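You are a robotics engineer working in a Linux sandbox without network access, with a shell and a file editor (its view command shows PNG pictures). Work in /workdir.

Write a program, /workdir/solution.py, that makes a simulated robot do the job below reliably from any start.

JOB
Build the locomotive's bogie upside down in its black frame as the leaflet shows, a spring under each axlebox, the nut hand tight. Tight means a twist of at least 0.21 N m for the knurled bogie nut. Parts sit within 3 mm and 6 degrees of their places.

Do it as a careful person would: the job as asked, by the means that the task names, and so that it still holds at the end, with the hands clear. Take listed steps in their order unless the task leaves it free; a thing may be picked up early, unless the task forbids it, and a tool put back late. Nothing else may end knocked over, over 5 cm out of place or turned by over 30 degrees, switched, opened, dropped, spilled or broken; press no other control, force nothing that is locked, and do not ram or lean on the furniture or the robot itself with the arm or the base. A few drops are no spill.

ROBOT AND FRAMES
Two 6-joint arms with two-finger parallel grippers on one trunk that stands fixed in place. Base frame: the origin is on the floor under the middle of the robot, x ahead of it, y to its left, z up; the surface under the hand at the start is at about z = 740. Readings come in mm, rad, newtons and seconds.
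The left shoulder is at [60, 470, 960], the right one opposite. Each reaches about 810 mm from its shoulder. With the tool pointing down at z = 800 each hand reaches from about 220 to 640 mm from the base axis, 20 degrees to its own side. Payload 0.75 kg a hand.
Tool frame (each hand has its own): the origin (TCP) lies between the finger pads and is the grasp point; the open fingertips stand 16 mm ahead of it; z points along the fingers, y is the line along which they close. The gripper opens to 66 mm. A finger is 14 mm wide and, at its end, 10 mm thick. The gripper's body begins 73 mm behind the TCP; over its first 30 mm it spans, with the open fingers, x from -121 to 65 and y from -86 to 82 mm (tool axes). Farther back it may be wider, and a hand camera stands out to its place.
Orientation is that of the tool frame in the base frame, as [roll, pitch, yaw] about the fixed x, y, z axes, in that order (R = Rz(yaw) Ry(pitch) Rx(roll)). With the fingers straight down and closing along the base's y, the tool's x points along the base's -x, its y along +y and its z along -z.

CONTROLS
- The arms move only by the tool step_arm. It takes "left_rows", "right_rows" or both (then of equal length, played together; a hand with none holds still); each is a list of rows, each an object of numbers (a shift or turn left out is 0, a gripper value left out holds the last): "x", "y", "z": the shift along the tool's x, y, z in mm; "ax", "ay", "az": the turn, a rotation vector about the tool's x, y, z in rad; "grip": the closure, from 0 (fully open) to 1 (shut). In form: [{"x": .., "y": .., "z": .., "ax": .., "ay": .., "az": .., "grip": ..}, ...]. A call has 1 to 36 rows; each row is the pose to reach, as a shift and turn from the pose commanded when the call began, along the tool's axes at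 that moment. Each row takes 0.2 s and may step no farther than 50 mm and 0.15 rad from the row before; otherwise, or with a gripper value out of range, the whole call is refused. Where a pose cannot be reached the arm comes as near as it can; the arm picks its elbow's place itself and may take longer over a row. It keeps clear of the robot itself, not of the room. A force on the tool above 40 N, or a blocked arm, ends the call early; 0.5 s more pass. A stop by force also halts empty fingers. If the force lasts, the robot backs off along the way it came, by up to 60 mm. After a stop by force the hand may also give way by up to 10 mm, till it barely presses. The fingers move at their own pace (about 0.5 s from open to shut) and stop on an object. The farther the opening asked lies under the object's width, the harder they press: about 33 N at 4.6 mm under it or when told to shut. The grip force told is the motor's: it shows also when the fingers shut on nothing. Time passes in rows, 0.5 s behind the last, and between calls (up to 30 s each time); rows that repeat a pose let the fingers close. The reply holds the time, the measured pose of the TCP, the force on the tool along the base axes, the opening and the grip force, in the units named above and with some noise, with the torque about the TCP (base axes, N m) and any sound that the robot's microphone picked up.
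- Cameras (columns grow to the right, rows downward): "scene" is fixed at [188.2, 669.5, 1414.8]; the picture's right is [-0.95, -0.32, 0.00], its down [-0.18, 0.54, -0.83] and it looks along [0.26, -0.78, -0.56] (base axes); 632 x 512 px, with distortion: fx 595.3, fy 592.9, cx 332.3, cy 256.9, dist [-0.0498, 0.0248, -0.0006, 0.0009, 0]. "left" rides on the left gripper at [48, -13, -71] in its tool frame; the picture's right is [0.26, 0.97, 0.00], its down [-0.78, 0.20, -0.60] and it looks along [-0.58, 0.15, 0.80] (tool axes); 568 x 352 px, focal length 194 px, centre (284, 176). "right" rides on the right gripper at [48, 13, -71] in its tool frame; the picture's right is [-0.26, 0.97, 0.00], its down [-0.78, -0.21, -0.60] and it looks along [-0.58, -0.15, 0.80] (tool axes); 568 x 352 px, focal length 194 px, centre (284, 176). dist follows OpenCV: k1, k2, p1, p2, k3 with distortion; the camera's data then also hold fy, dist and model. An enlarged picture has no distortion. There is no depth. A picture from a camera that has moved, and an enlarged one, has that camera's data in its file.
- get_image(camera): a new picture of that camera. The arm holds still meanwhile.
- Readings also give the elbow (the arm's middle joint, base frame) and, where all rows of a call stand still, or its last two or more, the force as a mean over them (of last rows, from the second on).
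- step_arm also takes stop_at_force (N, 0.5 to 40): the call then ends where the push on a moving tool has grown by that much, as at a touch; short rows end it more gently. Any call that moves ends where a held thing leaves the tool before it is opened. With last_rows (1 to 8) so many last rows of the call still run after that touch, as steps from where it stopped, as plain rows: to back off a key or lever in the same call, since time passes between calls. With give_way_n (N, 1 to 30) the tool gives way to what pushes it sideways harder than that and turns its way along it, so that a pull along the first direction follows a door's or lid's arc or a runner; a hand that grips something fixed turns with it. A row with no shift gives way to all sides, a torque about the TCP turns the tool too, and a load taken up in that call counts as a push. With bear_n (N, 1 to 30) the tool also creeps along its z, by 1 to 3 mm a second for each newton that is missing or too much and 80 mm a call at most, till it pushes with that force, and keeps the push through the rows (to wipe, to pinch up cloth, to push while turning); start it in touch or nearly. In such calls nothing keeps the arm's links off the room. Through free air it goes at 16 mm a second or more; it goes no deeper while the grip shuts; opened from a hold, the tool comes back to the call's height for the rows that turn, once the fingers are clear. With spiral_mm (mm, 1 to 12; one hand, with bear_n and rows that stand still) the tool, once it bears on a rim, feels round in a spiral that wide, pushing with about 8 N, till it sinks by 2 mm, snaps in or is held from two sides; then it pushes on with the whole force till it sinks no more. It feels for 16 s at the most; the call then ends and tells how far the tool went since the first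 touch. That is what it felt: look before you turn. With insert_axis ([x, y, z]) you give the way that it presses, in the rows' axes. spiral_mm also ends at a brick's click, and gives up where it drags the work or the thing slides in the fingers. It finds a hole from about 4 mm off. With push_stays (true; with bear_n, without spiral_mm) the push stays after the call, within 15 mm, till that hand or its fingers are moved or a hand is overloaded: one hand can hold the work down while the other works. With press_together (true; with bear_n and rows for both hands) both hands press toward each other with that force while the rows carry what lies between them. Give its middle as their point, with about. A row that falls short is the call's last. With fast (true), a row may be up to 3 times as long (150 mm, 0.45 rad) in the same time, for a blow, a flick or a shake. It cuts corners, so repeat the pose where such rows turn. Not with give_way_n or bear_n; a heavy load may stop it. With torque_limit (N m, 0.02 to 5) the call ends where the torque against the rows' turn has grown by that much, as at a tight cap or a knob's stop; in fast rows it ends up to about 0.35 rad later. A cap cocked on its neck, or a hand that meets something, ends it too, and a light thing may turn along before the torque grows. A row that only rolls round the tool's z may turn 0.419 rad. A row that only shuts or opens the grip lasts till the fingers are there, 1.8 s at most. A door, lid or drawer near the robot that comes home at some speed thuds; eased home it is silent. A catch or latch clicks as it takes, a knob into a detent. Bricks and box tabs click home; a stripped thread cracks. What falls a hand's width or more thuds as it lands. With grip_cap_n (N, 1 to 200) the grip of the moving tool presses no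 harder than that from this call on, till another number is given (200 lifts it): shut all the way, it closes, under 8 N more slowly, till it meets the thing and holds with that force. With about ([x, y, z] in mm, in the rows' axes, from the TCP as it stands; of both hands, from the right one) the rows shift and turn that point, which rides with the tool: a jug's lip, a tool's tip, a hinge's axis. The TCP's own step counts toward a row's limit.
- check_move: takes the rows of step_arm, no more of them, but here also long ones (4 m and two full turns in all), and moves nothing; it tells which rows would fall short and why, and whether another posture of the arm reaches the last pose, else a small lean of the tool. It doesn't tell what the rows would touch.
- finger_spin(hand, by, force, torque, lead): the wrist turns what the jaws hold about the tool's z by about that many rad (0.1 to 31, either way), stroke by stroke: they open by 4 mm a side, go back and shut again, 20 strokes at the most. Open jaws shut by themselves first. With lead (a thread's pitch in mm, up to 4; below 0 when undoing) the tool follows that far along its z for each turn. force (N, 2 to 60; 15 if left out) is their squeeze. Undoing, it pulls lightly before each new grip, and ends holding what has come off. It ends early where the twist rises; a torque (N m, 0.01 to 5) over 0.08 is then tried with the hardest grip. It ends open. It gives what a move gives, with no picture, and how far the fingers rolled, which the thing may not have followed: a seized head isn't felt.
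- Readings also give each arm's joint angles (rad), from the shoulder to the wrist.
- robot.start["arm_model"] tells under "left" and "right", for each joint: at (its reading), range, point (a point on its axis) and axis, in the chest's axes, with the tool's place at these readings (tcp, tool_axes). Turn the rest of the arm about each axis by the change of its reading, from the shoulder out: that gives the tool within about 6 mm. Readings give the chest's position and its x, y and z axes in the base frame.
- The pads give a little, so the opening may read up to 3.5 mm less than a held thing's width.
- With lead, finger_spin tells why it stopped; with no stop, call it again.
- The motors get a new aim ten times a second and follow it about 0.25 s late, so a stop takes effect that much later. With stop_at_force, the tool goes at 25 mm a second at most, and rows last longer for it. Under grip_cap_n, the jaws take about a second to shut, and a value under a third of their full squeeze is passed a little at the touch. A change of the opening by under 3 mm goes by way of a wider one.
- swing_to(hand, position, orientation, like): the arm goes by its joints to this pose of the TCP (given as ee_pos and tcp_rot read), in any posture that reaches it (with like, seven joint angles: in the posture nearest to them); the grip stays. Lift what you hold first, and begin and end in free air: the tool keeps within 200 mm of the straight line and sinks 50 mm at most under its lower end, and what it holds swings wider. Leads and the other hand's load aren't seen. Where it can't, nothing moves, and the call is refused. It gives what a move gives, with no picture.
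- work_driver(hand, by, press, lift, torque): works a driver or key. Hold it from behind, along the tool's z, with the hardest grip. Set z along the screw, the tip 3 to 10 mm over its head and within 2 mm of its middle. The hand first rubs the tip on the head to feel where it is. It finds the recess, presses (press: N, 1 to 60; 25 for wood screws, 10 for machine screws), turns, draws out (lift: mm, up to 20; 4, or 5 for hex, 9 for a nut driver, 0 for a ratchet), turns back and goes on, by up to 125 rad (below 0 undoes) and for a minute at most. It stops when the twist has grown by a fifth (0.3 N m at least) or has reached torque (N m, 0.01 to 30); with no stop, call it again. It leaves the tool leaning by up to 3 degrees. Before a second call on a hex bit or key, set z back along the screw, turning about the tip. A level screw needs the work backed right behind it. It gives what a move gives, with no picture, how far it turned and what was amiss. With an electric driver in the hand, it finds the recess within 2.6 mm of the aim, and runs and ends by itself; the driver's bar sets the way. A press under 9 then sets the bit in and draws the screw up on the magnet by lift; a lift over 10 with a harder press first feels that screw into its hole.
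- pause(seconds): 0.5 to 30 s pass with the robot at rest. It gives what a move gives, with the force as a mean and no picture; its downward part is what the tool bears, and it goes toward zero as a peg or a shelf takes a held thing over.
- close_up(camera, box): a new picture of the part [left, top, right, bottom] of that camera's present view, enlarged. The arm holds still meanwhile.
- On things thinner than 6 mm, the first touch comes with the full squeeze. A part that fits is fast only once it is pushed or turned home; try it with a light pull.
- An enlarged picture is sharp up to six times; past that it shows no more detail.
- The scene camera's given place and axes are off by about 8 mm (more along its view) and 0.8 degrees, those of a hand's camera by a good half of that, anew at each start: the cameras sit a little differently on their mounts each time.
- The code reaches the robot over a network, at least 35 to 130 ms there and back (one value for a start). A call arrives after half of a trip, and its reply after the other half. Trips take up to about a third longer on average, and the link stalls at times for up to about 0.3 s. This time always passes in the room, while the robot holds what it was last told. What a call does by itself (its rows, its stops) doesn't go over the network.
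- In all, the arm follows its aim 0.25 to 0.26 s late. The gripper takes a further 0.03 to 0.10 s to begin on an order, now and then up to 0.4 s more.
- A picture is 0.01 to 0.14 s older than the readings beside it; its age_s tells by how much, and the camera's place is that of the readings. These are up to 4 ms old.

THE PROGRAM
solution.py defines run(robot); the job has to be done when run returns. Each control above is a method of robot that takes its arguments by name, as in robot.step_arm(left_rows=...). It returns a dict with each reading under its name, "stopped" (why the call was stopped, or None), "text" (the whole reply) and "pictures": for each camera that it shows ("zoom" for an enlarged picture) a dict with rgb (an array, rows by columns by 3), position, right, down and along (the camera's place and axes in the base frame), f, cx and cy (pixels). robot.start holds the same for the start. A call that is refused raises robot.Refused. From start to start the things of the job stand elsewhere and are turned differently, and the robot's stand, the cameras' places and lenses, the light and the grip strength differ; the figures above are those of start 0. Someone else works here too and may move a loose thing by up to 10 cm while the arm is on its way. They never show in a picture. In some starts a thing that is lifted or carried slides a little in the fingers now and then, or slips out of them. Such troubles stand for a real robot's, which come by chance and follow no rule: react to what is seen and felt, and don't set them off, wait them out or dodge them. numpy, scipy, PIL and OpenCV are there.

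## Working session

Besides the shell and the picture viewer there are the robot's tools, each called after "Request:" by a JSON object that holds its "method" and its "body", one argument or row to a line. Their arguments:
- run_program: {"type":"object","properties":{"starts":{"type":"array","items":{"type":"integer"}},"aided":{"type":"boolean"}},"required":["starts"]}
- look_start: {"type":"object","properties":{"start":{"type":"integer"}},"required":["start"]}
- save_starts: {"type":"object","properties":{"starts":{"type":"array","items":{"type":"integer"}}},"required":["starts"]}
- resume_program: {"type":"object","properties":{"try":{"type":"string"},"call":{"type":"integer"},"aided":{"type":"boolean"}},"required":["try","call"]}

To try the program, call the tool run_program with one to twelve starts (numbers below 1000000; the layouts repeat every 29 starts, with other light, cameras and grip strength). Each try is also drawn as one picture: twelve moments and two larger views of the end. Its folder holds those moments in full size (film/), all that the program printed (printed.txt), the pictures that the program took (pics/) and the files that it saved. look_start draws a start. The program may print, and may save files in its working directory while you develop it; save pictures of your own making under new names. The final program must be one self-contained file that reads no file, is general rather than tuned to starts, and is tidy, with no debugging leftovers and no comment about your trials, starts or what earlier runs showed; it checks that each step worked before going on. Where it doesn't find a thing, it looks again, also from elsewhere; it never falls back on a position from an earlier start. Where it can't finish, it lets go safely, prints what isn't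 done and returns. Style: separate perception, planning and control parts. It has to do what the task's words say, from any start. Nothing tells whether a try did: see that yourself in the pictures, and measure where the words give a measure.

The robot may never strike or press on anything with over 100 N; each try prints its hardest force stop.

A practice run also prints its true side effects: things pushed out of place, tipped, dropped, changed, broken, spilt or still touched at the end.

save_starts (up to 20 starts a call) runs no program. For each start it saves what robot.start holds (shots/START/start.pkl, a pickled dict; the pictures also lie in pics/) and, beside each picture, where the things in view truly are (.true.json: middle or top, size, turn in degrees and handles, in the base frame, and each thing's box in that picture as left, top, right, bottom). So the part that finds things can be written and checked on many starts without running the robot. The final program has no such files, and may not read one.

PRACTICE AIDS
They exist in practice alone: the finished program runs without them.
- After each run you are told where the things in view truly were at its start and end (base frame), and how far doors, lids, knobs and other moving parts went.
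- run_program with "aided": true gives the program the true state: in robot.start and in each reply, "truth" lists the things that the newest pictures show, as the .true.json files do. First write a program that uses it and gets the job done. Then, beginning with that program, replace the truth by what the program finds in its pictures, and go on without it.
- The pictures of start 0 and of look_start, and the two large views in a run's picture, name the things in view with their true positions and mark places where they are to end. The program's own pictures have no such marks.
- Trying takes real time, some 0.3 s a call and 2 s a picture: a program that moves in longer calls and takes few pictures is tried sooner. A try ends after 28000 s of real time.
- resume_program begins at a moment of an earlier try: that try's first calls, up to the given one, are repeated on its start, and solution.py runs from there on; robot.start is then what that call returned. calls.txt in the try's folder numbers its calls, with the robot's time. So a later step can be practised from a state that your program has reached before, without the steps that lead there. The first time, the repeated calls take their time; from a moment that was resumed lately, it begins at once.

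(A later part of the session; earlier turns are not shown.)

```bash
cd /workdir; cat src/f_room.py; cat src/e_kin.py
```

```text
# ======================================================================================
# Planning: room for the hand
# ======================================================================================

FAR, PLATFORM_FRONT, PLATFORM_TOP = 10.0, 174.0, 865.0
HAND_BOXES = [((-120, -28, -150), (-56, 28, -92)), ((-56, -14, -140), (-30, 14, -116)), ((26, -24, -102), (67, 24, -72)),
              ((-29, -84, -115), (29, 84, -74)), ((-40, -40, -215), (32, 40, -115))]


def skin_of(low, high, spacing):
    """Points all over the faces of a box."""
    axes = [np.linspace(a, b, 2 + int((b - a) / spacing)) for a, b in zip(low, high)]
    points = np.stack(np.meshgrid(*axes), -1).reshape(-1, 3)
    return points[(np.isclose(points, low) | np.isclose(points, high)).any(1)]


def hand_skin():
    """Points on the shut hand; for each, the way it goes as the hand opens and the extra room it needs."""
    pad = [skin_of((-7, 0, z), (7, 10, z), 4.9) for z in (16, 12, 8, 3, -3, -9, -16, -24, -34)]
    pad = [ring[(np.abs(ring[:, 0]) > 6) | (np.abs(ring[:, 1] - 5) > 4)] for ring in pad]
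    blade = [skin_of((x0, y0, z), (x1, y1, z), 16) for z, x0, x1, y0, y1 in (
        (-8, -10, 13.5, 2.4, 12.6), (-16, -12.7, 15, 3.2, 16.3), (-24, -15.6, 16.7, 4, 19.9), (-32, -18.5, 18.2, 4.9, 23.5),
        (-40, -21.3, 19.8, 5.7, 27), (-50, -25, 28, 6.5, 32), (-62, -27, 24, 6.5, 32))]
    groups = [(np.vstack(points) * (1, side, 1), side, room) for points, room in ((pad, 0), (blade, -2)) for side in (1, -1)]
    for low, high in HAND_BOXES:
        fine, coarse = skin_of(low, high, 14), skin_of(low, high, 26)
        groups.append((np.vstack([fine[fine[:, 2] > -80], coarse[(coarse[:, 2] <= -80) & (coarse[:, 2] > low[2])]]), 0, 3))
    return tuple(np.concatenate(column) for column in zip(*[
        (points, np.full(len(points), side), np.full(len(points), room)) for points, side, room in groups]))


SKIN, SKIN_SIDE, SKIN_ROOM = hand_skin()
FINGER_SKIN, BODY_SKIN = np.flatnonzero(SKIN_SIDE), np.flatnonzero(SKIN_SIDE == 0)
OUTERMOST = np.r_[np.flatnonzero((SKIN[:, 2] == TIP) & (np.abs(SKIN[:, 0]) > 6) & (np.abs(np.abs(SKIN[:, 1]) - 5) > 4)),
                  BODY_SKIN[ConvexHull(SKIN[BODY_SKIN]).vertices]]


def hand_points(tools, gaps, which=slice(None)):
    """The skin of the hand at each of the poses and openings, as [pose, point, axis]."""
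    spread_by = (tools[:, :3, 1] * np.reshape(gaps, (-1, 1)) / 2)[:, None] * SKIN_SIDE[which, None]
    return SKIN[which] @ tools[:, :3, :3].transpose(0, 2, 1) + tools[:, None, :3, 3] + spread_by


def platform_gap(tools):
    """How far the hand stays ahead of the robot's platform or above it."""
    x, z = (tools[..., axis, :3] @ SKIN[OUTERMOST].T + tools[..., axis, 3:] for axis in (0, 2))
    return np.maximum(x - PLATFORM_FRONT, z - PLATFORM_TOP).min(-1)


@functools.lru_cache(maxsize=None)
def field_of(shape):
    """The distances from the shape, up to FAR, on a grid: its corner, its cell and its values."""
    cell, low = 0.75 if shape.radius < 30 else 1.5, shape.low - FAR
    values = np.full(((shape.high + FAR - low) / cell).astype(int) + 3, FAR, np.float32)
    for hull, planes in zip(shape.hulls, shape.planes):
        block = tuple(slice(int(a / cell), int(b / cell) + 2) for a, b in zip(hull.min(0) - shape.low, hull.max(0) + FAR - low))
        x, y, z = (axis * cell + corner for axis, corner in zip(np.ogrid[block], low))
        height = functools.reduce(np.maximum, (a * x + b * y + c * z + d for a, b, c, d in planes))
        values[block] = np.minimum(values[block], height)
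    return low, cell, values


def raised(tools, height):
    tools = np.array(tools)
    tools[..., 2, 3] += height
    return tools


def backed(tools, distance):
    return tools @ pose(-distance * EZ)


class Room:
    """The ground and the bodies (shape, pose) that the hand has to keep clear of."""

    TRAVEL_MARGIN, TRAVEL_SLOPE, TRAVEL_FLOOR = 16.0, 0.7, TABLE + 100

    def __init__(self, ground, bodies):
        self.ground, self.bodies = ground, [(FIXTURES, ground.board)] + bodies

    def with_body(self, shape, place):
        return Room(self.ground, self.bodies[1:] + [(shape, place)])

    def distances(self, points):
        """Each point's distance from the bodies, the board's sides and the clutter, up to FAR."""
        gaps = np.minimum(points[:, 2] - at(self.ground.canopy, points), FAR)
        low = np.flatnonzero(points[:, 2] < TABLE + BOARD_HEIGHT)
        gaps[low] = np.minimum(gaps[low], self.ground.beyond_board(points[low]))
        low = np.flatnonzero(points[:, 2] < at(self.skyline, points))
        x, y, z = points[low].T
        for shape, place in self.bodies:
            box = apply(place, shape.box_corners)
            (x0, y0, _), (x1, y1, z1) = box.min(0) - FAR, box.max(0) + FAR
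            near = low[(x > x0) & (x < x1) & (y > y0) & (y < y1) & (z < z1)]
            if len(near):
                corner, cell, values = field_of(shape)
                cells = (apply(inverse(place), points[near]) - corner) / cell
                gaps[near] = np.minimum(gaps[near], map_coordinates(values, cells.T, order=1, cval=FAR))
        return gaps

    def clearance(self, tools, gaps, which=slice(None)):
        """How far the hand stays from everything but the ground under it, for each pose and opening."""
        points = hand_points(tools, gaps, which)
        return (self.distances(points.reshape(-1, 3)).reshape(len(tools), -1) - SKIN_ROOM[which]).min(1)

    def height(self, tools, gaps):
        """How high the hand stands over the table or the board."""
        points = hand_points(tools, gaps, OUTERMOST)
        return (points[..., 2] - self.ground.level(points) - SKIN_ROOM[OUTERMOST]).min(1)

    def tops(self):
        """A map of the bodies' heights (zero where there is none)."""
        tops = np.zeros(GRID.shape[:2], np.float32)
        hulls = [apply(place, hull) for shape, place in self.bodies for hull in shape.hulls]
        for hull in sorted(hulls, key=lambda hull: hull[:, 2].max()):
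            cells = ((hull[:, 1::-1] - GRID_LOW[::-1]) / CELL).round().astype(np.int32)
            cv2.fillConvexPoly(tops, cv2.convexHull(cells), float(hull[:, 2].max()))
        return tops

    def skyline(self):
        """A map of the height above which no body is near."""
        return cv2.dilate(self.tops, np.ones((round(2 * FAR / CELL) + 1,) * 2)) + FAR

    def ceiling(self):
        """A map of the least height to travel at."""
        tops = np.maximum(np.maximum(self.tops, self.ground.canopy), TABLE + 28).astype(np.float32)
        return cv2.dilate(tops, disc(self.TRAVEL_MARGIN / CELL)) + self.TRAVEL_MARGIN

    def free(self):
        """A map of the distance to the nearest thing or edge."""
        bare = self.ground.open & (self.tops == 0) & (np.abs(self.ground.outside) > CELL)
        return cv2.distanceTransform(bare.astype(np.uint8), cv2.DIST_L2, 3) * CELL

    def lack(self, tools, gap, load=None, floor=0.0):
        """By how much each pose is too low to travel at; load holds points in the tool's axes."""
        points = hand_points(tools, gap)
        if load is not None:
            points = np.concatenate([points, load @ tools[:, :3, :3].transpose(0, 2, 1) + tools[:, None, :3, 3]], 1)
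        return (np.maximum(at(self.ceiling, points), np.reshape(floor, (-1, 1))) - points[..., 2]).max(1)

    def route(self, chain, start, goal, gap, load=None, higher=0.0):
        """Poses from the start up, over all that stands in the way or may have been put there, and down to the goal."""
        way = np.array([start] + chain.sweep(start, goal))
        along = np.cumsum(np.r_[0, np.linalg.norm(np.diff(way[:, :2, 3], axis=0), axis=1)])
        lifted, floor = way, (self.TRAVEL_FLOOR + higher) * (np.minimum(along, along[-1] - along) > 30)
        for _ in range(2):
            least = lifted[:, 2, 3] + self.lack(lifted, gap, load, floor)
            heights = (least - self.TRAVEL_SLOPE * np.abs(along[:, None] - along)).max(1)
            heights = np.maximum(heights, lifted[:, 2, 3])
            lifted = np.array([chain.within_reach(tool) for tool in raised(way, heights - way[:, 2, 3])])
        return line(start, lifted[0]) + list(lifted[1:]) + line(lifted[-1], goal)

    def hoisting(self, chain, start, gap, load, weight):
        """Stages of poses that bring in a load which is too heavy for the shoulder where it is.

        The elbow lifts it and the wrist tucks it under the forearm; only then does the shoulder
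        rise and the elbow bend. These two never work against each other, which would read as a blow.
        """
        first, best = chain.joints(start), None
        most_lift = max(first[2] - CRANK - 0.22, 0)
        for lift in np.unique(np.minimum(np.arange(0, 0.6, 0.08), most_lift)):
            wrists = [backed(chain.tool(q), HAND)[:3, 3] for q in (first, first - lift * np.eye(6)[2])]
            lifted = chain.joints(shifted(start, wrists[1] - wrists[0]))
            for swivel, bend, roll in itertools.product((0, -0.5, 0.5, -0.9, 0.9), (1.0, 1.5, 1.85, 2.12), (0, -0.7, 0.7)):
                tucked = np.r_[lifted[:3], swivel, max(bend, lifted[4]), np.clip(lifted[5] + roll, -2.8, 2.8)]
                cost = 10 * max(overload(tucked, weight), 0) + leverage(tucked) + 0.3 * np.abs(tucked - lifted).sum()
                if best is None or cost < best[0]:
                    tools = np.array([chain.tool(q) for q in np.linspace(lifted, tucked, 7)])
                    cost += max(self.lack(tools, gap, load).max(), 0) ** 2 / 30
                    if best is None or cost < best[0]:
                        best = cost, lifted, tucked
        _, lifted, tucked = best
        risen = tucked - vec(0, 0.33, 0.04, 0, 0, 0)
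        stations = [first, lifted, tucked, risen, risen + vec(0, 0.02, 0.45, 0, -0.3, 0)]
        return [[chain.tool(q) for q in np.linspace(a, b, 13)[1:]] for a, b in zip(stations, stations[1:])]

# ======================================================================================
# Planning: the arm's kinematics
# ======================================================================================

UPPER_ARM, FOREARM, HAND, OPENING = vec(60.0, 0.0, 300.0), 300.0, 199.7, 66.0
CRANK = math.atan2(UPPER_ARM[0], UPPER_ARM[2])
JOINT_LOW = vec(-2.9, -1.55, 0.50, -2.4, 0.28, -2.9)
JOINT_HIGH = vec(2.9, 1.19, 2.75, 2.4, 2.12, 2.9)
LINK_WEIGHTS, SHOULDER_LIFT = (19.8, 10.9, 3.3), 10.3


def pointing(yaw=0.0, lean=0.0, bearing=0.0):
    """Tool axes with the fingers down, turned by yaw, their tips swung out by lean toward bearing."""
    return turn(lean * vec(math.sin(bearing), -math.cos(bearing), 0)) @ rot_z(yaw) @ np.diag([-1.0, 1.0, -1.0])


class Chain:
    """The six joints of one arm, from the shoulder out."""

    def __init__(self, shoulder):
        self.shoulder = np.asarray(shoulder, float)

    def tool(self, q):
        upper = rot_z(q[0]) @ rot_y(q[1])
        fore = upper @ rot_y(q[2])
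        hand = fore @ rot_z(q[3]) @ rot_y(q[4]) @ rot_z(q[5])
        return pose(self.shoulder + upper @ UPPER_ARM + FOREARM * fore[:, 2] + HAND * hand[:, 2], hand)

    def rates(self, q):
        """How the tool's position changes with each joint, as [axis, joint]."""
        here = self.tool(q)[:3, 3]
        return np.array([self.tool(q + 1e-4 * axis)[:3, 3] - here for axis in np.eye(6)]).T / 1e-4

    def joints(self, tools):
        """The elbow-up joint angles for one tool pose or a stack of them."""
        x, y, z = np.moveaxis(tools[..., :3, 3] - HAND * tools[..., :3, 2] - self.shoulder, -1, 0)
        upper = norm(UPPER_ARM)
        bend = np.arccos(np.clip((x * x + y * y + z * z - upper ** 2 - FOREARM ** 2) / (2 * upper * FOREARM), -1, 1))
        waist = np.arctan2(y, x)
        rise = np.arctan2(np.hypot(x, y), z) - np.arctan2(FOREARM * np.sin(bend), upper + FOREARM * np.cos(bend))
        cw, sw, cp, sp = np.cos(waist), np.sin(waist), np.cos(rise + bend), np.sin(rise + bend)
        fore = np.stack([np.stack(axis, -1) for axis in ((cw * cp, sw * cp, -sp), (-sw, cw, 0 * sw),
                                                         (cw * sp, sw * sp, cp))], -2)
        m = fore @ tools[..., :3, :3]
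        return np.stack([waist, rise - CRANK, bend + CRANK, np.arctan2(m[..., 1, 2], m[..., 0, 2]),
                         np.arccos(np.clip(m[..., 2, 2], -1, 1)), np.arctan2(m[..., 2, 1], -m[..., 2, 0])], -1)

    def slack(self, tools):
        """How far the joints stay from their limits (below zero: out of reach)."""
        q = self.joints(tools)
        return np.minimum(q - JOINT_LOW, JOINT_HIGH - q).min(-1)

    def bearing(self, point):
        return math.atan2(point[1] - self.shoulder[1], point[0] - self.shoulder[0])

    def within_reach(self, tool):
        """The pose drawn in toward the shoulder as far as the elbow needs."""
        inward = -rot_z(self.bearing(tool[:3, 3]))[:, 0]
        for _ in range(60):
            if self.joints(tool)[2] > JOINT_LOW[2]:
                break
            tool = shifted(tool, 2 * inward)
        return tool

    def sweep(self, a, b):
        """Tool poses from a to b with all joints turning evenly, never sagging under the line."""
        qa, qb = self.joints(a), self.joints(b)
        count = 1 + int(max(norm(b[:3, 3] - a[:3, 3]) / 12, np.abs(qb - qa).max() / 0.06))
        tools = []
        for share in np.arange(1, count + 1) / count:
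            tool = self.tool(qa + share * (qb - qa))
            level = shifted(tool, EZ * (a[2, 3] + share * (b[2, 3] - a[2, 3]) - tool[2, 3]))
            tools.append(level if self.slack(level) > -0.05 else tool)
        return tools


def leverage(q):
    """How much a stretched elbow magnifies the joints' friction in the force that is read."""
    return 1 / np.sin(np.clip(q[..., 2] - CRANK, 0.2, HALF / 2))


def levers(q):
    """How far the upper arm, the forearm and the hand each reach out from the shoulder's axis."""
    pitch, swivel, bend = q[..., 1] + q[..., 2], q[..., 3], q[..., 4]
    return (norm(UPPER_ARM) * np.sin(q[..., 1] + CRANK), FOREARM * np.sin(pitch),
            HAND * (np.cos(bend) * np.sin(pitch) + np.sin(bend) * np.cos(swivel) * np.cos(pitch)))


def false_force(q, weight):
    """The force (N) that friction may show in a slow move through free air."""
    return 3 + (4.5 + 0.45 * weight + 0.027 * sum(levers(q)[1:])) * leverage(q)


def overload(q, weight):
    """By how much (N m) the arm and its load weigh more than the shoulder lifts with ease."""
    return sum((share + weight) * lever for share, lever in zip(LINK_WEIGHTS, levers(q))) / 1000 - SHOULDER_LIFT


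def line(a, b, step=6.0, swing_step=0.05):
    """Poses along the straight way from a to b."""
    way = difference(b, a)
    count = 1 + int(max(norm(way[:3]) / step, norm(way[3:]) / swing_step))
    return [nudged(a, way * k / count) for k in range(1, count + 1)]
```

```bash
cd /workdir; cat src/i_job.py
```

```text
# ======================================================================================
# Control: the job
# ======================================================================================

STROKE, MOST_ATTEMPTS = 2.6, 18
RUNNING_TWIST, HARD_TWIST, PROOF_TWIST = 0.18, 0.38, (0.22, 0.26)
SEATED = {SPRING: 0.4, AXLEBOX: 0.42, WHEEL_SET: 0.45, KEEP_PLATE: 0.55, WASHER: 0.6, NUT: 0.6}
MOST_TILT = {SPRING: 6.0, AXLEBOX: 6.0, WHEEL_SET: 1.3, KEEP_PLATE: 3.0, WASHER: 6.0}
TRAVEL_OF_RIM = vec(1, 1, 1, 100, 100, 100)
FEELING_ROUND = [(0, 0), (0, 0), (1.5, 0), (-1.5, 0), (0, 1.5), (0, -1.5)]


class Job(Bench):
    """Builds the bogie step by step, looking before and after each."""

    def __init__(self, robot):
        super().__init__(robot)
        self.seats, self.planner = seats_in_order(), None

    def empty_seats(self):
        return [seat for seat in self.seats if not seat.part]

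    def build(self):
        """Work on the first empty seat till none is left, or till one has taken too many attempts."""
        if not self.planner:
            self.get_to_know()
            self.planner = Planner(self.stock, self.left, self.right)
        upset = False
        while self.empty_seats():
            seat = self.empty_seats()[0]
            if not seat.attempts: checkpoint(self)  # DEV
            seat.attempts += 1
            if seat.attempts > MOST_ATTEMPTS:
                raise Trouble(f"the {seat.kind.name} could not be fitted")
            try:
                if upset:
                    self.recover()
                upset = False
                self.work_on(seat)
            except Trouble as trouble:
                log("TROUBLE", trouble)  # DEV
                if seat.attempts < 6: checkpoint(self, "trouble")  # DEV
                upset = True

    def work_on(self, seat):
        """Make one move that brings a part to the seat or nearer to it."""
        move = self.choose(seat)
        if not move:
            log("DEAD END", seat.kind.name)  # DEV
            seat.attempts += MOST_ATTEMPTS // 3
            self.stock.parts = [part for part in self.stock.parts if part.seat or part.kind is not seat.kind]
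            return
        log("PLAN", move.part.kind.name, move.arm.side, "seat" if move.seat else "table", "askew" * move.askew, move.start[:3, 3], move.goal[:3, 3], "cost %.2f" % move.cost, "lean", np.degrees(lean_of(np.array([move.pick, move.goal @ move.grasp]))), move.width, move.opening, move.release, inverse(move.grasp)[:3, 3], "t", move.arm.reply["time_s"], "cpu", cpu())  # DEV
        if move.part.seat:
            log("UNDO")  # DEV
            move.part.seat.part = move.part.seat = None
        astray = self.stock.in_frame(move.part)
        if move.seat and seat.kind in LARGE and not self.preview(move):
            return
        try:
            if not self.pick_up(move):
                return
            if move.seat:
                self.insert(move)
            else:
                self.put_down(move)
        except Stopped:
            self.planner.mishaps.append(move.goal @ move.grasp if self.move else move.pick)
            raise
        if astray and move.part.kind is WHEEL_SET:
            for under in self.stock.of(AXLEBOX):
                if under.seat and norm((under.middle - move.start[:3, 3])[:2]) < 75:
                    self.inspect(self.right, under, under.seat)

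    def choose(self, seat):
        """The next move for the seat, or None; what is needed for it and not known is searched for."""
        stock = self.stock
        if FRAME in stock.missing() or not any(part.kind is seat.kind for part in stock.loose()):
            self.search(lambda: {FRAME, seat.kind} & set(stock.missing()), None)
        return None if FRAME in stock.missing() else self.planner.next_move(seat)

    # ---- taking ----

    def lose(self, part):
        """Forget the part's place, and search for it from there."""
        log("LOST", part.kind.name, part.middle)  # DEV
        self.stock.parts.remove(part)
        self.search(lambda: part.kind in self.stock.missing(), part.middle)

    def sight(self, arm, part):
        """Look at the part from where the hand is; tells whether it is there."""
        view = arm.look(part.surroundings)
        fit = self.stock.refit(part, view)
        log("  sight", fit.score, fit.flat, fit.pose[:3, 3], fit.pose[:3, 3] - part.middle, truth_near(part, self))  # DEV
        note_fit(view, part.kind, fit)  # DEV
        change = difference(aligned(part.kind, fit.pose, part.pose), part.pose)
        unmoved = norm(change[:3]) < 4 and norm(change[3:]) < rad(10) and not part.misses
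        seen = fit.score > SURE[part.kind] - 0.07 or unmoved and fit.score > SEATED[part.kind]
        if seen:
            part.pose = fit.pose
        return seen

    def pick_up(self, move):
        """Take the part as planned; tells whether that could be done."""
        arm, part, kind = move.arm, move.part, move.part.kind
        arm.open_to(min(OPENING, move.opening + 12))
        self.travel(arm, arm.chain.within_reach(hover_over(kind, move.pick)))
        if not self.sight(arm, part):
            if not (self.face([arm], part.middle, 170, without=part) and self.sight(arm, part)):
                self.lose(part)
                return False
            self.travel(arm, arm.chain.within_reach(hover_over(kind, move.pick)))
        if not self.planner.adapt(move):
            return False
        arm.open_to(move.opening)
        arm.follow([arm.chain.within_reach(tool) for tool in
                    line(arm.tool, backed(move.pick, APPROACH)) + line(backed(move.pick, APPROACH), backed(move.pick, 9))])
        above = arm.ease(move.pick[:3, 3], aside=0.9, stride=5.0)
        if above < 5:
            arm.open_to(0)
        log("  grip", above, arm.gap, move.width, difference(arm.tool, move.pick) * np.r_[1, 1, 1, 57, 57, 57])  # DEV
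        if above >= 5 or not move.is_held():
            part.misses += 1
            self.planner.mishaps.append(move.pick)
            arm.open_to(move.opening)
            arm.go_straight(backed(arm.tool, APPROACH))
            if part.misses == 3:
                self.lose(part)
            return False
        off = inverse(move.start) @ arm.tool
        move.grasp = shifted(move.grasp, (off[:3, 3] - move.grasp[:3, 3]) @ move.grasp[:3, [0, 2]] @ move.grasp[:3, [0, 2]].T)
        self.move = move
        arm.bear(kind.weight)
        if kind in LARGE:
            arm.heave(10)
        else:
            arm.go_straight(raised(arm.tool, 12), 40)
        return True

    def check_hold(self, move):
        """Look at the part in the hand and note how it is held."""
        arm, part = move.arm, move.part
        self.feel_hold(move)
        view = arm.look(part.box)
        fit = fit_held(part.kind, view, move.grasp)
        log("  held", fit.score, fit.count, difference(inverse(view.tool) @ fit.pose, inverse(move.grasp)) * np.r_[1, 1, 1, 57, 57, 57], truth_held(part, self, view, fit))  # DEV
        note_fit(view, part.kind, fit)  # DEV
        if fit.score > 0.4:
            part.pose, move.grasp = fit.pose, inverse(fit.pose) @ view.tool
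        return view

    def let_go(self, move):
        arm = move.arm
        arm.bear(0.0)
        move.part.pose, self.move = arm.tool @ inverse(move.grasp), None
        arm.open_to(move.release)

    def put_down(self, move):
        arm, part = move.arm, move.part
        self.travel(arm, raised(move.goal @ move.grasp, 25))
        if not move.askew:
            self.check_hold(move)
        goal = move.goal @ move.grasp
        goal = raised(goal, max(0.0, 0.8 - self.stock.room().height(goal[None], move.release)[0]))
        arm.go_straight(raised(goal, 9))
        arm.ease(goal[:3, 3], aside=3.0, above=0.7, stride=4.5)
        self.let_go(move)
        part.pose, part.misses = levelled(part.kind, part.pose), 0
        part.pose = raised(part.pose, -self.stock.ground.float_of(*part.body))
        arm.go_straight(raised(backed(arm.tool, 10), 14), 50)

    # ---- fitting ----

    def find_frame(self, arm):
        """Look for the frame from higher up, and then from other sides."""
        stock, eyes = self.stock, []
        self.travel(arm, arm.chain.within_reach(raised(arm.tool, TABLE + 240 - arm.tool[2, 3])))
        for _ in range(4):
            view = arm.look()
            fit = stock.refit_frame([view])
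            if fit.score < SURE[FRAME]:
                fit = stock.hunt_frame(view)
            log("  hunt", fit.score, fit.count, difference(fit.pose, stock.frame.pose) * np.r_[1, 1, 1, 57, 57, 57])  # DEV
            note_fit(view, FRAME, fit)  # DEV
            if fit.score > SURE[FRAME] and fit.count > 300:
                return stock.move_frame(fit.pose)
            eyes.append(view.eye)
            self.face([arm], stock.frame.middle, 330, shunned=eyes)
        raise Trouble("the frame was not found")

    def preview(self, move):
        """Measure the frame from where a large part, which may hide it, is to be held.

        Tells whether the move still suits the frame.
        """
        arm, before = move.arm, self.stock.frame.pose
        arm.open_to(move.width)
        self.travel(arm, arm.chain.within_reach(raised(move.goal @ move.grasp, move.seat.clear + 9)))
        if not self.sight_frame(arm):
            self.find_frame(arm)
            return False
        move.goal = self.stock.frame.pose @ inverse(before) @ move.goal
        return norm(difference(self.stock.frame.pose, before) * TRAVEL_OF_RIM) < 15

    def follow_frame(self, move, *zoomed):
        """Look for the frame under the held part; tells whether it was seen without leaving the place.

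        What shows past the keep plate, and at times past a wheel, only serves to confirm the preview.
        """
        arm, kind, frame = move.arm, move.part.kind, self.stock.frame
        if kind is not KEEP_PLATE and self.sight_frame(arm, *zoomed):
            return True
        if kind in SMALL:
            self.find_frame(arm)
            return False
        fit = self.stock.fit_bogie(frame.pose, [arm.look()], (7, 5, 3, 2))
        log("  frame?", fit.score, fit.count, difference(fit.pose, frame.pose) * np.r_[1, 1, 1, 57, 57, 57])  # DEV
        if fit.count > 60 and (fit.score < 0.38 or norm(difference(fit.pose, frame.pose)[:2]) > 6):
            self.planner.mishaps.append(move.goal @ move.grasp)
            raise Trouble("the frame does not show where it was")
        return True

    def reach_frame(self, move):
        """Bring the part high over its seat; if the frame or the hold has changed much, plan the placing anew."""
        arm, stock, before, grasp = move.arm, self.stock, self.stock.frame.pose, move.grasp
        in_frame = inverse(before) @ move.goal
        self.travel(arm, arm.chain.within_reach(raised(move.goal @ move.grasp, move.seat.clear + 34 - move.seat.drop)))
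        self.check_hold(move)
        self.follow_frame(move)
        slip = difference(inverse(move.grasp), inverse(grasp))
        if norm(difference(stock.frame.pose, before) * TRAVEL_OF_RIM) > 15 or norm(slip[:3]) > 2.5 or norm(slip[3:]) > rad(4):
            anew = self.planner.into_frame(move.part, move.start, move.seat, held=move)
            log("  anew", anew and anew.cost)  # DEV
            if not anew:
                raise Trouble(f"the {move.part.kind.name} needs another grasp")
            in_frame, move.release = inverse(stock.frame.pose) @ anew.goal, anew.release
        return raised(in_frame, -move.seat.drop)

    def line_up(self, move, in_frame):
        """Hold the part over its seat, by the pictures; returns the tool's pose with the part seated."""
        arm, seat = move.arm, move.seat
        for _ in range(5):
            hover = arm.chain.within_reach(raised(self.stock.frame.pose @ in_frame @ move.grasp, seat.clear + 9))
            if norm(difference(hover, arm.tool)[:2]) > 12:
                self.travel(arm, hover)
            else:
                arm.go_straight(hover)
            if self.follow_frame(move, self.check_hold(move)):
                goal = self.stock.frame.pose @ in_frame @ move.grasp
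                off = difference(arm.tool, raised(goal, seat.clear + 9))
                if norm(off[:2]) < 4.5 and -4 < off[2] < 10 and norm(off[3:]) < rad(1.8):
                    return goal
        raise Trouble(f"the {move.part.kind.name} could not be lined up")

    def lower(self, arm, goal, seat):
        """Take the part down till it is to be let go, or till something bars the way."""
        point = goal[:3, 3]
        if arm.tool[2, 3] - point[2] > seat.entry + 16:
            arm.go_straight(raised(goal, seat.entry + 11), 40)
        arm.ease(point + (seat.entry + 3) * EZ, aside=0.5, above=1.5)
        height = max(seat.entry - 5.5, seat.drop)
        if arm.ease(point + height * EZ, aside=2.0, above=1.2, stride=4.5) > 2.5:
            return
        while height > seat.drop + 8:
            height -= 7
            arm.go_straight(raised(goal, height), GENTLE, trust=0.2)
            if arm.tool[2, 3] - point[2] > height + 4.5:
                return
        arm.ease(point + (seat.drop + 0.3) * EZ, aside=2.5, stride=4.5)

    def insert(self, move):
        arm, part, seat = move.arm, move.part, move.seat
        in_frame = self.reach_frame(move)
        chaos(self, move)  # DEV
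        for x, y in FEELING_ROUND:
            goal = shifted(self.line_up(move, in_frame), self.stock.frame.pose[:3, :3] @ (x, y, 0))
            self.lower(arm, goal, seat)
            if arm.tool[2, 3] - goal[2, 3] < seat.guided:
                log("  down", arm.tool[2, 3] - goal[2, 3])  # DEV
                break
            log("  BARRED", arm.tool[2, 3] - goal[2, 3])  # DEV
            arm.go_straight(raised(arm.tool, goal[2, 3] + seat.clear + 9 - arm.tool[2, 3]), 40)
        else:
            raise Trouble(f"the {part.kind.name} does not go in")
        if part.kind is NUT:
            checkpoint(self, "nut")  # DEV
            self.screw_on(move)
        self.let_go(move)
        arm.go_straight(raised(arm.tool, seat.clear + 12), 50)
        if part.kind is not NUT:
            self.inspect(arm, part, seat)

    def inspect(self, arm, part, seat):
        """Look, from three sides if need be, whether the part sits in its seat; if not, it stays loose."""
        stock, eyes, fits = self.stock, [], []
        seat.part = part.seat = None
        arm.open_to(45)
        for _ in range(3):
            part.pose = stock.frame.pose @ seat.pose
            self.face([arm], part.middle, 150 if part.kind in SMALL else 200, without=part, shunned=eyes)
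            if not self.sight_frame(arm):
                self.find_frame(arm)
                continue
            part.pose = stock.frame.pose @ seat.pose
            view = arm.look(part.box)
            fit = stock.fit_seated(part, view)
            off = difference(fit.pose, part.pose)
            log("  SEATED", part.kind.name, fit.score, fit.count, off * np.r_[1, 1, 1, 57, 57, 57], truth_near(part, self))  # DEV
            note_fit(view, part.kind, fit)  # DEV
            in_place = norm(off[:2]) < 3 and abs(off[2]) < 3.5 and abs(off[5]) < rad(6 if part.kind in SMALL else 3.5)
            if fit.score > SEATED[part.kind] and in_place and norm(off[3:5]) < rad(MOST_TILT[part.kind]):
                seat.part, part.seat = part, seat
                return
            eyes.append(view.eye)
            fits.append(fit)
        log("  UNSEATED")  # DEV
        best = max(fits, key=lambda fit: fit.score, default=None)
        if best and best.score > SEATED[part.kind]:
            part.pose = best.pose
        else:
            self.lose(part)

    # ---- the nut ----

    def twist(self, arm, angle, step, limit):
        """Turn the wrist on; tells whether the twist rose to the limit."""
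        try:
            arm.roll(angle, step, torque_limit=limit)
        except Stopped as stop:
            log("  stroke STOP", "torque" in str(stop), limit, arm.read[5], arm.reply[arm.side + "_torque"], arm.gap)  # DEV
            return "torque" in str(stop)
        log("  stroke", limit, arm.read[5], arm.reply[arm.side + "_torque"], arm.gap, arm.reply[arm.side + "_grip_force"])  # DEV
        return False

    def grip_anew(self, move):
        """Open, turn the wrist back, and close on the nut where it now shows; tells whether that is far down."""
        arm, nut = move.arm, move.part
        for _ in range(4):
            try:
                arm.open_to(max(move.release, move.width + 7))
                arm.roll(-STROKE - arm.read[5])
                fit = self.stock.fit_seated(nut, arm.look(nut.box))
                log("  nut", fit.score, fit.pose[:3, 3] - nut.middle, apply(inverse(self.stock.frame.pose), fit.pose[:3, 3]), truth_near(nut, self), nut_turn())  # DEV
                if fit.score > SEATED[NUT]:
                    nut.pose = pose(fit.pose[:3, 3], nut.pose[:3, :3])
                arm.ease(nut.middle + norm(move.grasp[:3, 3]) * EZ, aside=0.6, above=1.2)
                arm.open_to(0)
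            except Stopped:
                continue
            if move.is_held():
                return nut.middle[2] - self.stock.frame.middle[2] < move.seat.position[2] + 3
        self.stock.parts.remove(nut)
        raise Trouble("the nut is not on its stud")

    def screw_on(self, move):
        """Run the nut down with strokes of the wrist, pull it tight, and prove that with a new grip.

        From here on the nut is not a thing to be carried: it would take the whole bogie along.
        """
        arm, nut, seat = move.arm, move.part, move.seat
        proof = float(np.clip(0.0135 * arm.reply[arm.side + "_grip_force"], *PROOF_TWIST))
        self.feel_hold(move)
        self.move, move.grasp = None, pose(move.grasp[2, 3] * EZ, move.grasp[:3, :3])
        self.grip_anew(move)
        for stroke in range(20):
            met = self.twist(arm, STROKE - arm.read[5], 0.25, RUNNING_TWIST)
            if self.grip_anew(move) and met or stroke > 11:
                self.twist(arm, 1.05, 0.03, HARD_TWIST)
                if self.grip_anew(move) and self.twist(arm, 0.6, 0.03, proof):
                    seat.part, nut.seat = nut, seat
                    measure_tightness(self, move)  # DEV
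                    return
                self.grip_anew(move)
        seat.attempts = MOST_ATTEMPTS
        raise Trouble("the nut does not get tight")

    # ---- when things go wrong ----

    def free_hands(self):
        """Put down what is held, and draw back from the table; returns the part that has left the fingers, if any."""
        move = self.move
        if move and move.is_held():
            move.arm.go_straight(raised(move.arm.tool, 25), 40)
            self.move = self.planner.setting_aside(move)
            return self.put_down(self.move)
        for arm in (self.left, self.right):
            arm.bear(0.0)
            if arm.tool[2, 3] < TABLE + 150:
                arm.open_to(arm.gap + 8)
                arm.go_straight(raised(backed(arm.tool, 10), 20), 50)
        self.move = None
        return move and move.part

    def recover(self):
        lost = self.free_hands()
        if lost:
            self.lose(lost)

    def withdraw(self):
        """Leave the work with empty hands, and take them well away from it."""
        for _ in range(4):
            try:
                self.free_hands()
                for arm in (self.right, self.left):
                    self.park(arm)
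                return
            except Trouble as trouble:
                print("While withdrawing:", trouble)


def run(robot):
    job = Job(robot)
    try:
        job.build()
        print("The bogie is built and its nut is tight.")
    except (Trouble, robot.Refused) as trouble:
        print(f"Not done: {trouble}. Still to be fitted:", ", ".join(seat.kind.name for seat in job.empty_seats()))
        log("END", trouble)  # DEV
    finally:
        job.withdraw()
        log("FINISHED t", job.right.reply["time_s"], "cpu", cpu())  # DEV
```

```bash
cd /workdir; cat src/h_eyes.py; cat src/d_stray.py
```

```text
# ======================================================================================
# Control: getting to know the hands and the table
# ======================================================================================

def varied(arm, tools, count):
    """So many of the poses, as unlike in their joints as can be, in an order that is quick to visit."""
    joints = arm.chain.joints(np.array(tools)) * vec(2, 3, 2, 2, 2, 0.8)
    chosen = [int(np.argmin(np.linalg.norm(joints - np.median(joints, 0), axis=1)))]
    while len(chosen) < min(count, len(tools)):
        chosen.append(int(np.linalg.norm(joints[:, None] - joints[chosen], axis=2).min(1).argmax()))
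    return [tools[index] for index in sorted(chosen, key=lambda index: joints[index, 5])]


def parking(arm):
    return pose((320, arm.chain.shoulder[1], 1020), pointing())


VIEWING_LEANS = [(0, 0)] + [(lean, aside) for lean in (12, 24, 36, 46) for aside in (-60, -30, 0, 30, 60)] + [
    (12, aside) for aside in (120, 180, 240)]


class Bench:
    """The two arms and what they know of the table."""

    def __init__(self, robot):
        self.robot = robot
        self.left, self.right = Arm(robot, "left"), Arm(robot, "right")
        self.calibration = Calibration([self.left, self.right])
        self.overviews, self.stock, self.move = [], None, None

    def soar(self, arm, goal):
        """Go to a pose high above everything on the table."""
        arm.follow(arm.chain.sweep(arm.tool, goal), BRISK)

    def park(self, arm):
        if self.stock:
            self.cross(arm, parking(arm))
        else:
            self.soar(arm, parking(arm))

    def find_board(self, arm):
        side = np.sign(arm.chain.shoulder[1])
        for x, y, z, yaw, lean in ((330, 70, 1040, 0, 15), (330, 180, 1080, -35, 25), (380, 20, 1000, -20, 0)):
            self.soar(arm, pose((x, side * y, z), pointing(side * rad(yaw), rad(lean), side * rad(yaw))))
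            view = arm.look()
            guess = spot_board(view)
            fit = fit_board(view, guess.pose, rough=True)
            log("board", arm.side, guess.score, fit.score, fit.count, fit.pose[:3, 3])  # DEV
            if guess.score > 0.3 and fit.score > 0.5 and fit.count > 170:
                return view, fit
        raise Trouble("the parts board was not found")

    def calibrate(self, arm):
        """Look at the board from many postures, and at the fingertips."""
        calibration = self.calibration
        view, fit = self.find_board(arm)
        calibration.add(arm, view, fit, "board")
        calibration.solve()
        centre = flat_pose(*calibration.things["board"])[:3, 3]
        tools = [arm.facing(centre, pointing(rad(yaw), rad(lean), arm.chain.bearing(centre) + rad(aside)), distance)
                 for yaw in range(0, 360, 30) for lean in (0, 15, 30, 42) for aside in (-35, 0, 35)
                 for distance in (270, 340)]
        tools = [tool for tool in tools if arm.chain.slack(tool) > 0.03 and tool[2, 3] > TABLE + 165
                 and 290 < tool[0, 3] < centre[0] + 40 and abs(arm.chain.joints(tool)[5]) < 2.3]
        seen_fingers = False
        for index, tool in enumerate(varied(arm, tools, 8)):
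            self.soar(arm, tool)
            view = arm.look()
            self.overviews.append((arm, view))
            fit = fit_board(view, flat_pose(*calibration.things["board"]), rough=True)
            log("  view", fit.score, fit.count, view.joints)  # DEV
            if fit.score > 0.5 and fit.count > 120:
                calibration.add(arm, view, fit, "board")
            if index > 1 and not seen_fingers:
                views = [arm.look(apply(arm.tool, (PAD_X, side * 36, 12)), 4) for side in (1, -1)]
                fit = fit_fingers(views)
                log("  fingers", fit.score)  # DEV
                seen_fingers = fit.score > 0.8
                if seen_fingers:
                    calibration.add(arm, views[0], fit)
            misfits = calibration.solve()
        log(misfits, calibration.values * np.r_[[57.3] * 6, 1, 1, 1, [57.3] * 3], calibration.things)  # DEV

    def get_to_know(self):
        """Calibrate both arms, map the table and find the parts."""
        for arm, other in ((self.left, self.right), (self.right, self.left)):
            self.park(other)
            self.overviews.append((other, other.look()))
            self.calibrate(arm)
        for arm, view in self.overviews:
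            arm.orient(view)
        views, self.overviews = [view for _, view in reversed(self.overviews)], []
        board = flat_pose(*self.calibration.things["board"])
        stock = self.stock = Stock(Ground(board, views))
        for view in views:
            stock.add_large(view.screened([]), views)
        stock.ground = Ground(board, views, stock.parts)
        self.search(stock.missing, None)
        stock.ground = Ground(board, views, stock.parts)

    # ---- getting about ----

    def cross(self, arm, goal):
        """Take the hand, and what it holds, over everything to the goal; after a stop, higher and more slowly."""
        move = self.move if self.move and self.move.arm is arm else None
        room = self.stock.room(move and move.part)
        load = move and apply(inverse(move.grasp), move.part.kind.shape.vertices)
        for stops in range(5):
            try:
                way = room.route(arm.chain, arm.tool, goal, arm.gap, load, 25 * stops)
                if move and (arm.stalls_on(way) or stops and overload(arm.read, arm.load) > -0.6):
                    for stage in room.hoisting(arm.chain, arm.tool, arm.gap, load, arm.load):
                        arm.follow(stage, CARRYING / 2 / (1 + stops / 2), trust=0)
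                        log("  hoist", arm.tool[:3, 3], arm.read, overload(arm.read, arm.load), arm.reply[arm.side + "_force"])  # DEV
                    way = room.route(arm.chain, arm.tool, goal, arm.gap, load, 25 * stops)
                return arm.follow(way, (CARRYING if move else BRISK) / (1 + stops))
            except Stopped:
                pass
            finally:
                if move:
                    self.feel_hold(move)
        raise Trouble("the arm was stopped on its way")

    def feel_hold(self, move):
        """Note where the carried part now is, provided that the fingers still hold it."""
        move.part.pose = move.arm.tool @ inverse(move.grasp)
        if not move.is_held():
            raise Trouble(f"the {move.part.kind.name} has left the fingers")

    def travel(self, arm, goal):
        """Cross to the goal when the other hand has made way."""
        other = self.left if arm is self.right else self.right
        if norm(other.tool[:3, 3] - parking(other)[:3, 3]) > 30:
            self.park(other)
        self.cross(arm, goal)

    def viewpoint(self, arm, target, distance, without=None, shunned=(), upright=0.0):
        """A tool pose with a steep, free view of the target, if any, and not from the shunned places."""
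        room, outward = self.stock.room(without, self.move and self.move.part), arm.chain.bearing(target)
        tools = np.array([arm.facing(target, pointing(rad(yaw), rad(lean), outward + rad(aside)), distance)
                          for yaw in range(0, 360, 20) for lean, aside in VIEWING_LEANS])
        costs = posture_cost(arm.chain, tools)
        tools, costs = tools[np.isfinite(costs)], costs[np.isfinite(costs)]
        if not len(tools):
            return None
        cameras = tools @ arm.mount
        sights = unit(cameras[:, :3, 3] - target)
        rays = (target + circle(4, 4))[:, None, None] + sights[:, None] * np.arange(6, 150, 3)[:, None]
        costs = 0.1 * costs + np.arccos(sights[:, 2]) + 2 * (rays[..., 2] < at(room.tops, rays)).any(2).mean(0)
        costs += upright * np.abs(cameras[:, 0, 0]) + 0.1 * np.abs(arm.chain.joints(tools) - arm.read).max(1)
        for eye in shunned:
            costs += np.maximum(1 - np.linalg.norm(sights - unit(eye - target), axis=1) / 0.45, 0)
        costs += np.where(room.lack(tools, arm.gap) < 0, 0, np.inf)
        return tools[costs.argmin()] if np.isfinite(costs.min()) else None

    def face(self, arms, target, distance, **wishes):
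        """Bring the first of the arms that can see the target to where it does."""
        for arm, farther in itertools.product(arms, (0, 50, 110)):
            tool = self.viewpoint(arm, target, distance + farther, **wishes)
            if tool is not None:
                self.travel(arm, tool)
                return arm
        return None

    def arms_for(self, point):
        return sorted((self.left, self.right), key=lambda arm: norm(point - arm.chain.shoulder) + 90 * (arm is self.left))

    # ---- searching ----

    def sight_frame(self, arm, *zoomed):
        """Look at the frame from where the hand is; tells whether it is there."""
        view = arm.look()
        fit = self.stock.refit_frame([view, *zoomed])
        log("  frame", fit.score, fit.count, difference(fit.pose, self.stock.frame.pose) * np.r_[1, 1, 1, 57, 57, 57], "z", fit.pose[2, 3])  # DEV
        note_fit(view, FRAME, fit)  # DEV
        seen = fit.score > SURE[FRAME] - 0.12 and fit.count > 120
        if seen:
            self.stock.move_frame(fit.pose)
        return seen

    def scan(self, arms, target, distance, shunned):
        """Look over a stretch of the table for the parts that are missing."""
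        stock = self.stock
        arm = self.face(arms, target, distance, shunned=shunned, upright=0.5)
        if arm:
            if arm.gap > 25:
                arm.open_to(14)
            if set(stock.missing()) & set(LARGE):
                stock.add_large(arm.look())
            view = arm.look(target + distance / 330 * corners((-95, -140, 0), (95, 140, 0)))
            shunned.append(view.eye)
            for kind in stock.missing():
                for spot in stock.spots(kind, view) if kind in SMALL else ():
                    if kind in stock.missing():
                        fit = recognise(kind, arm.look(spot + corners((-25, -25, 0), (25, 25, 0))), spot, stock.ground, stock.bodies())
                        log("  spot", kind.name, spot, fit.score, fit.pose[:3, 3])  # DEV
                        note_fit(STATE["view"], kind, fit)  # DEV
                        stock.note(kind, fit)

    def clear_up_doubts(self):
        """Look from near by at the spots that may be missing parts."""
        stock, checked = self.stock, []
        doubts, stock.doubts = sorted(stock.doubts, key=lambda doubt: -doubt.margin), []
        for doubt in doubts:
            known = [part.middle for part in stock.parts + [other for other in checked if other.kind is doubt.kind]]
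            if doubt.kind in stock.missing() and all(norm(doubt.middle - point) > 11 for point in known) and len(checked) < 6:
                checked.append(doubt)
                arm = self.face(self.arms_for(doubt.middle), doubt.middle, 170)
                if arm:
                    fit = stock.refit(doubt, arm.look(doubt.surroundings))
                    log("  doubt", doubt.kind.name, doubt.middle, doubt.score, fit.score)  # DEV
                    note_fit(STATE["view"], doubt.kind, fit)  # DEV
                    stock.note(doubt.kind, fit)
        stock.doubts = []

    def search_bogie(self, shunned):
        """Look at the bogie from three sides for missing parts that have fallen onto it."""
        stock, arm, views = self.stock, self.right, []
        for _ in range(3):
            if self.face([arm], stock.frame.middle + 35 * EZ, 230, shunned=shunned):
                arm.open_to(14)
                self.sight_frame(arm)
                views.append(arm.look(apply(stock.frame.pose, corners((-105, -65, 40), (105, 65, 40)))))
                shunned.append(views[-1].eye)
        checkpoint(self, "hunt")  # DEV
        for kind in stock.missing() if len(views) > 1 else ():
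            part = Part(kind, Hunt(kind, views, stock).best())
            log("  ASTRAY", kind.name, [view.n for view in views], part.score, apply(inverse(stock.frame.pose), part.middle), np.degrees(kind.rest_of(part.pose)[2]), truth_near(part, self))  # DEV
            if part.score > FOUND_ASTRAY[kind]:
                stock.parts.append(part)

    def search(self, wanted, near):
        """Scan about the point, if one is given, then the whole table twice, and the bogie in between, while wanted() holds."""
        board = self.stock.ground.board
        rounds = [[(apply(board, (x * way, y, 5)), 330) for y, way in rows for x in columns] for rows, columns in (
            (((-50, 1), (-290, -1), (190, 1)), (-130, 0, 130)), (((250, -1), (70, 1), (-170, -1), (-390, 1)), (-170, -60, 60, 160)))]
        if near is not None:
            near = vec(*near[:2], TABLE + 5)
            rounds = [[(near, 300)], [(near + shift, 330) for shift in circle(1, 4) * (110, 130, 0)]] + [
                sorted(stations, key=lambda station: norm(station[0] - near)) for stations in rounds]
        shunned, round_bogie = [], []
        for index, stations in enumerate(rounds):
            earlier = list(shunned)
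            for target, distance in stations:
                if wanted():
                    seen_from = list(earlier) * (index > 0)
                    self.scan(self.arms_for(target), target, distance, seen_from)
                    shunned += seen_from[-1:]
            self.clear_up_doubts()
            if wanted() and self.stock.of(FRAME) and (index or near is None or norm(near - self.stock.frame.middle) < 220):
                self.search_bogie(round_bogie)
        log("stock", [(part.kind.name, part.middle, round(part.score, 2)) for part in self.stock.loose()], [k.name for k in self.stock.missing()])  # DEV

# ======================================================================================
# Perception: a part that has fallen onto the bogie
# ======================================================================================

OVER_BOGIE = np.stack(np.meshgrid(np.arange(-110, 111, 3), np.arange(-70, 71, 3), np.arange(3, 95, 3)), -1).reshape(-1, 3)
TUMBLED = spread(8, 0.25)
FOUND_ASTRAY = {SPRING: 0.5, AXLEBOX: 0.48, WHEEL_SET: 0.38, KEEP_PLATE: 0.45, WASHER: 0.56, NUT: 0.52}


def attitudes(kind):
    """The ways in which a part may have come to lie on other things."""
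    tilts = [np.eye(3)] + [turn(axis) for axis in circle(rad(24), 6)]
    if kind is WASHER:
        tilts += [turn(axis) for angle in (46, 68, 90) for axis in circle(rad(angle), 16)]
    rests, step = (kind.rests[:1], rad(9)) if kind in LARGE else (kind.rests, rad(15))
    return [tilt @ kind.lying(up, yaw) for up, span in rests for yaw in np.arange(0, max(span, 0.01), step) for tilt in tilts]


class Hunt:
    """Looks for a part of the kind on the bogie, in views of it from several sides."""

    def __init__(self, kind, views, stock):
        self.kind, self.views, self.stock, self.room = kind, views, stock, stock.room()
        self.bodies = self.room.bodies
        self.alike = [part.body for part in stock.parts if part.kind.material == kind.material]

    def cue(self, view):
        """How much each pixel's surroundings suggest the part: by their colour, or by edges that nothing explains."""
        kind, size = self.kind, 0.42 * self.kind.shape.radius * view.scale_at(self.stock.frame.middle + 40 * EZ)
        mask = self.stock.ground.pixels_of(kind.material, view) & ~silhouettes(view, own_fingers(view), 3)
        if kind is WASHER:
            view = copy.copy(view)
            view.maps = None
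            discount(view, self.bodies)
            mask = closed(mask, 3) * np.max(view.maps, 0)[EDGE_MAP_RIM:-EDGE_MAP_RIM, EDGE_MAP_RIM:-EDGE_MAP_RIM]
        else:
            mask &= ~silhouettes(view, self.alike, 2)
        return np.pad(cv2.GaussianBlur(mask.astype(np.float32), (0, 0), size)[1:-1, 1:-1], 1)

    def spots(self):
        """The places that two views at least suggest."""
        frame = self.stock.frame
        if self.kind in LARGE:
            return [frame.middle + height * EZ for height in (40, 75)]
        points, spots = apply(frame.pose, OVER_BOGIE), []
        cues = np.sort([view.sample(self.cue(view), view.project(points).reshape(-1, 31, 2)).ravel() for view in self.views], 0)
        merit = np.sqrt(cues[-2] * cues.mean(0))
        while len(spots) < 3 and merit.max() > 0.12:
            spots.append(points[merit.argmax()])
            log("  cue", apply(inverse(frame.pose), spots[-1]), merit.max())  # DEV
            merit[np.linalg.norm((points - spots[-1]) * (1, 1, 0.4), axis=1) < 1.3 * self.kind.shape.radius] = 0
        return spots

    def fits_near(self, spot):
        """Fits to all the views that start from the best guesses of each."""
        shape, small = self.kind.shape, self.kind in SMALL
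        reach = 0.5 * shape.radius + 3 if small else 70
        coarse, fine = ([view.cut(spot, shape.radius + reach + 15, shape.radius / cells) for view in self.views] for cells in (36, 64))
        for view in coarse:
            discount(view, self.bodies)
        for view in coarse:
            for guess in best_slides(shape, [pose(spot, axes) for axes in attitudes(self.kind)], view, reach, 3):
                place = fit_edges(shape, guess.pose, [view], spread((8, 8, 3), 0.25), (4, 3)).pose
                ray = unit(place[:3, 3] - view.eye) @ place[:3, :3]
                changes = np.array([pose(shift * ray) for shift in np.linspace(-1, 1, 41) * (14 if small else 35)])
                place = place @ changes[sum(edge_support(shape, place, other, changes) for other in coarse).argmax()]
                place = fit_edges(shape, place, coarse, TUMBLED, (4, 3, 2)).pose
                yield self.judged(fit_edges(shape, place, [view.screened(self.bodies) for view in fine], TUMBLED, (4, 3, 2, 2)), fine)

    def judged(self, fit, views):
        """The fit, with a score that also counts how much of the part shows, and in what colour."""
        shape, whole, coloured = self.kind.shape, 0, []
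        for view in views:
            whole += len(shape.outline(apply(inverse(fit.pose), view.eye))[0])
            inside = silhouettes(view, [(shape, fit.pose)])
            coloured.append((self.stock.ground.pixels_of(self.kind.material, view) & inside).sum() / (inside.sum() + 1))
        sunk = -self.room.distances(apply(fit.pose, 0.7 * shape.vertices)).min()
        fit.parts = fit.score, fit.count / whole, max(coloured), sunk  # DEV
        fit.score *= min(1.0, fit.count / (0.5 * whole)) * min(1.0, max(coloured) / (0.2 if self.kind is WHEEL_SET else 0.5))
        fit.score -= 0.05 * max(sunk - 1.5, 0)
        return fit

    def best(self):
        fits = [fit for spot in self.spots() for fit in self.fits_near(spot)]
        return max(fits, key=lambda fit: fit.score, default=Fit(pose(), 0.0, 0))
```

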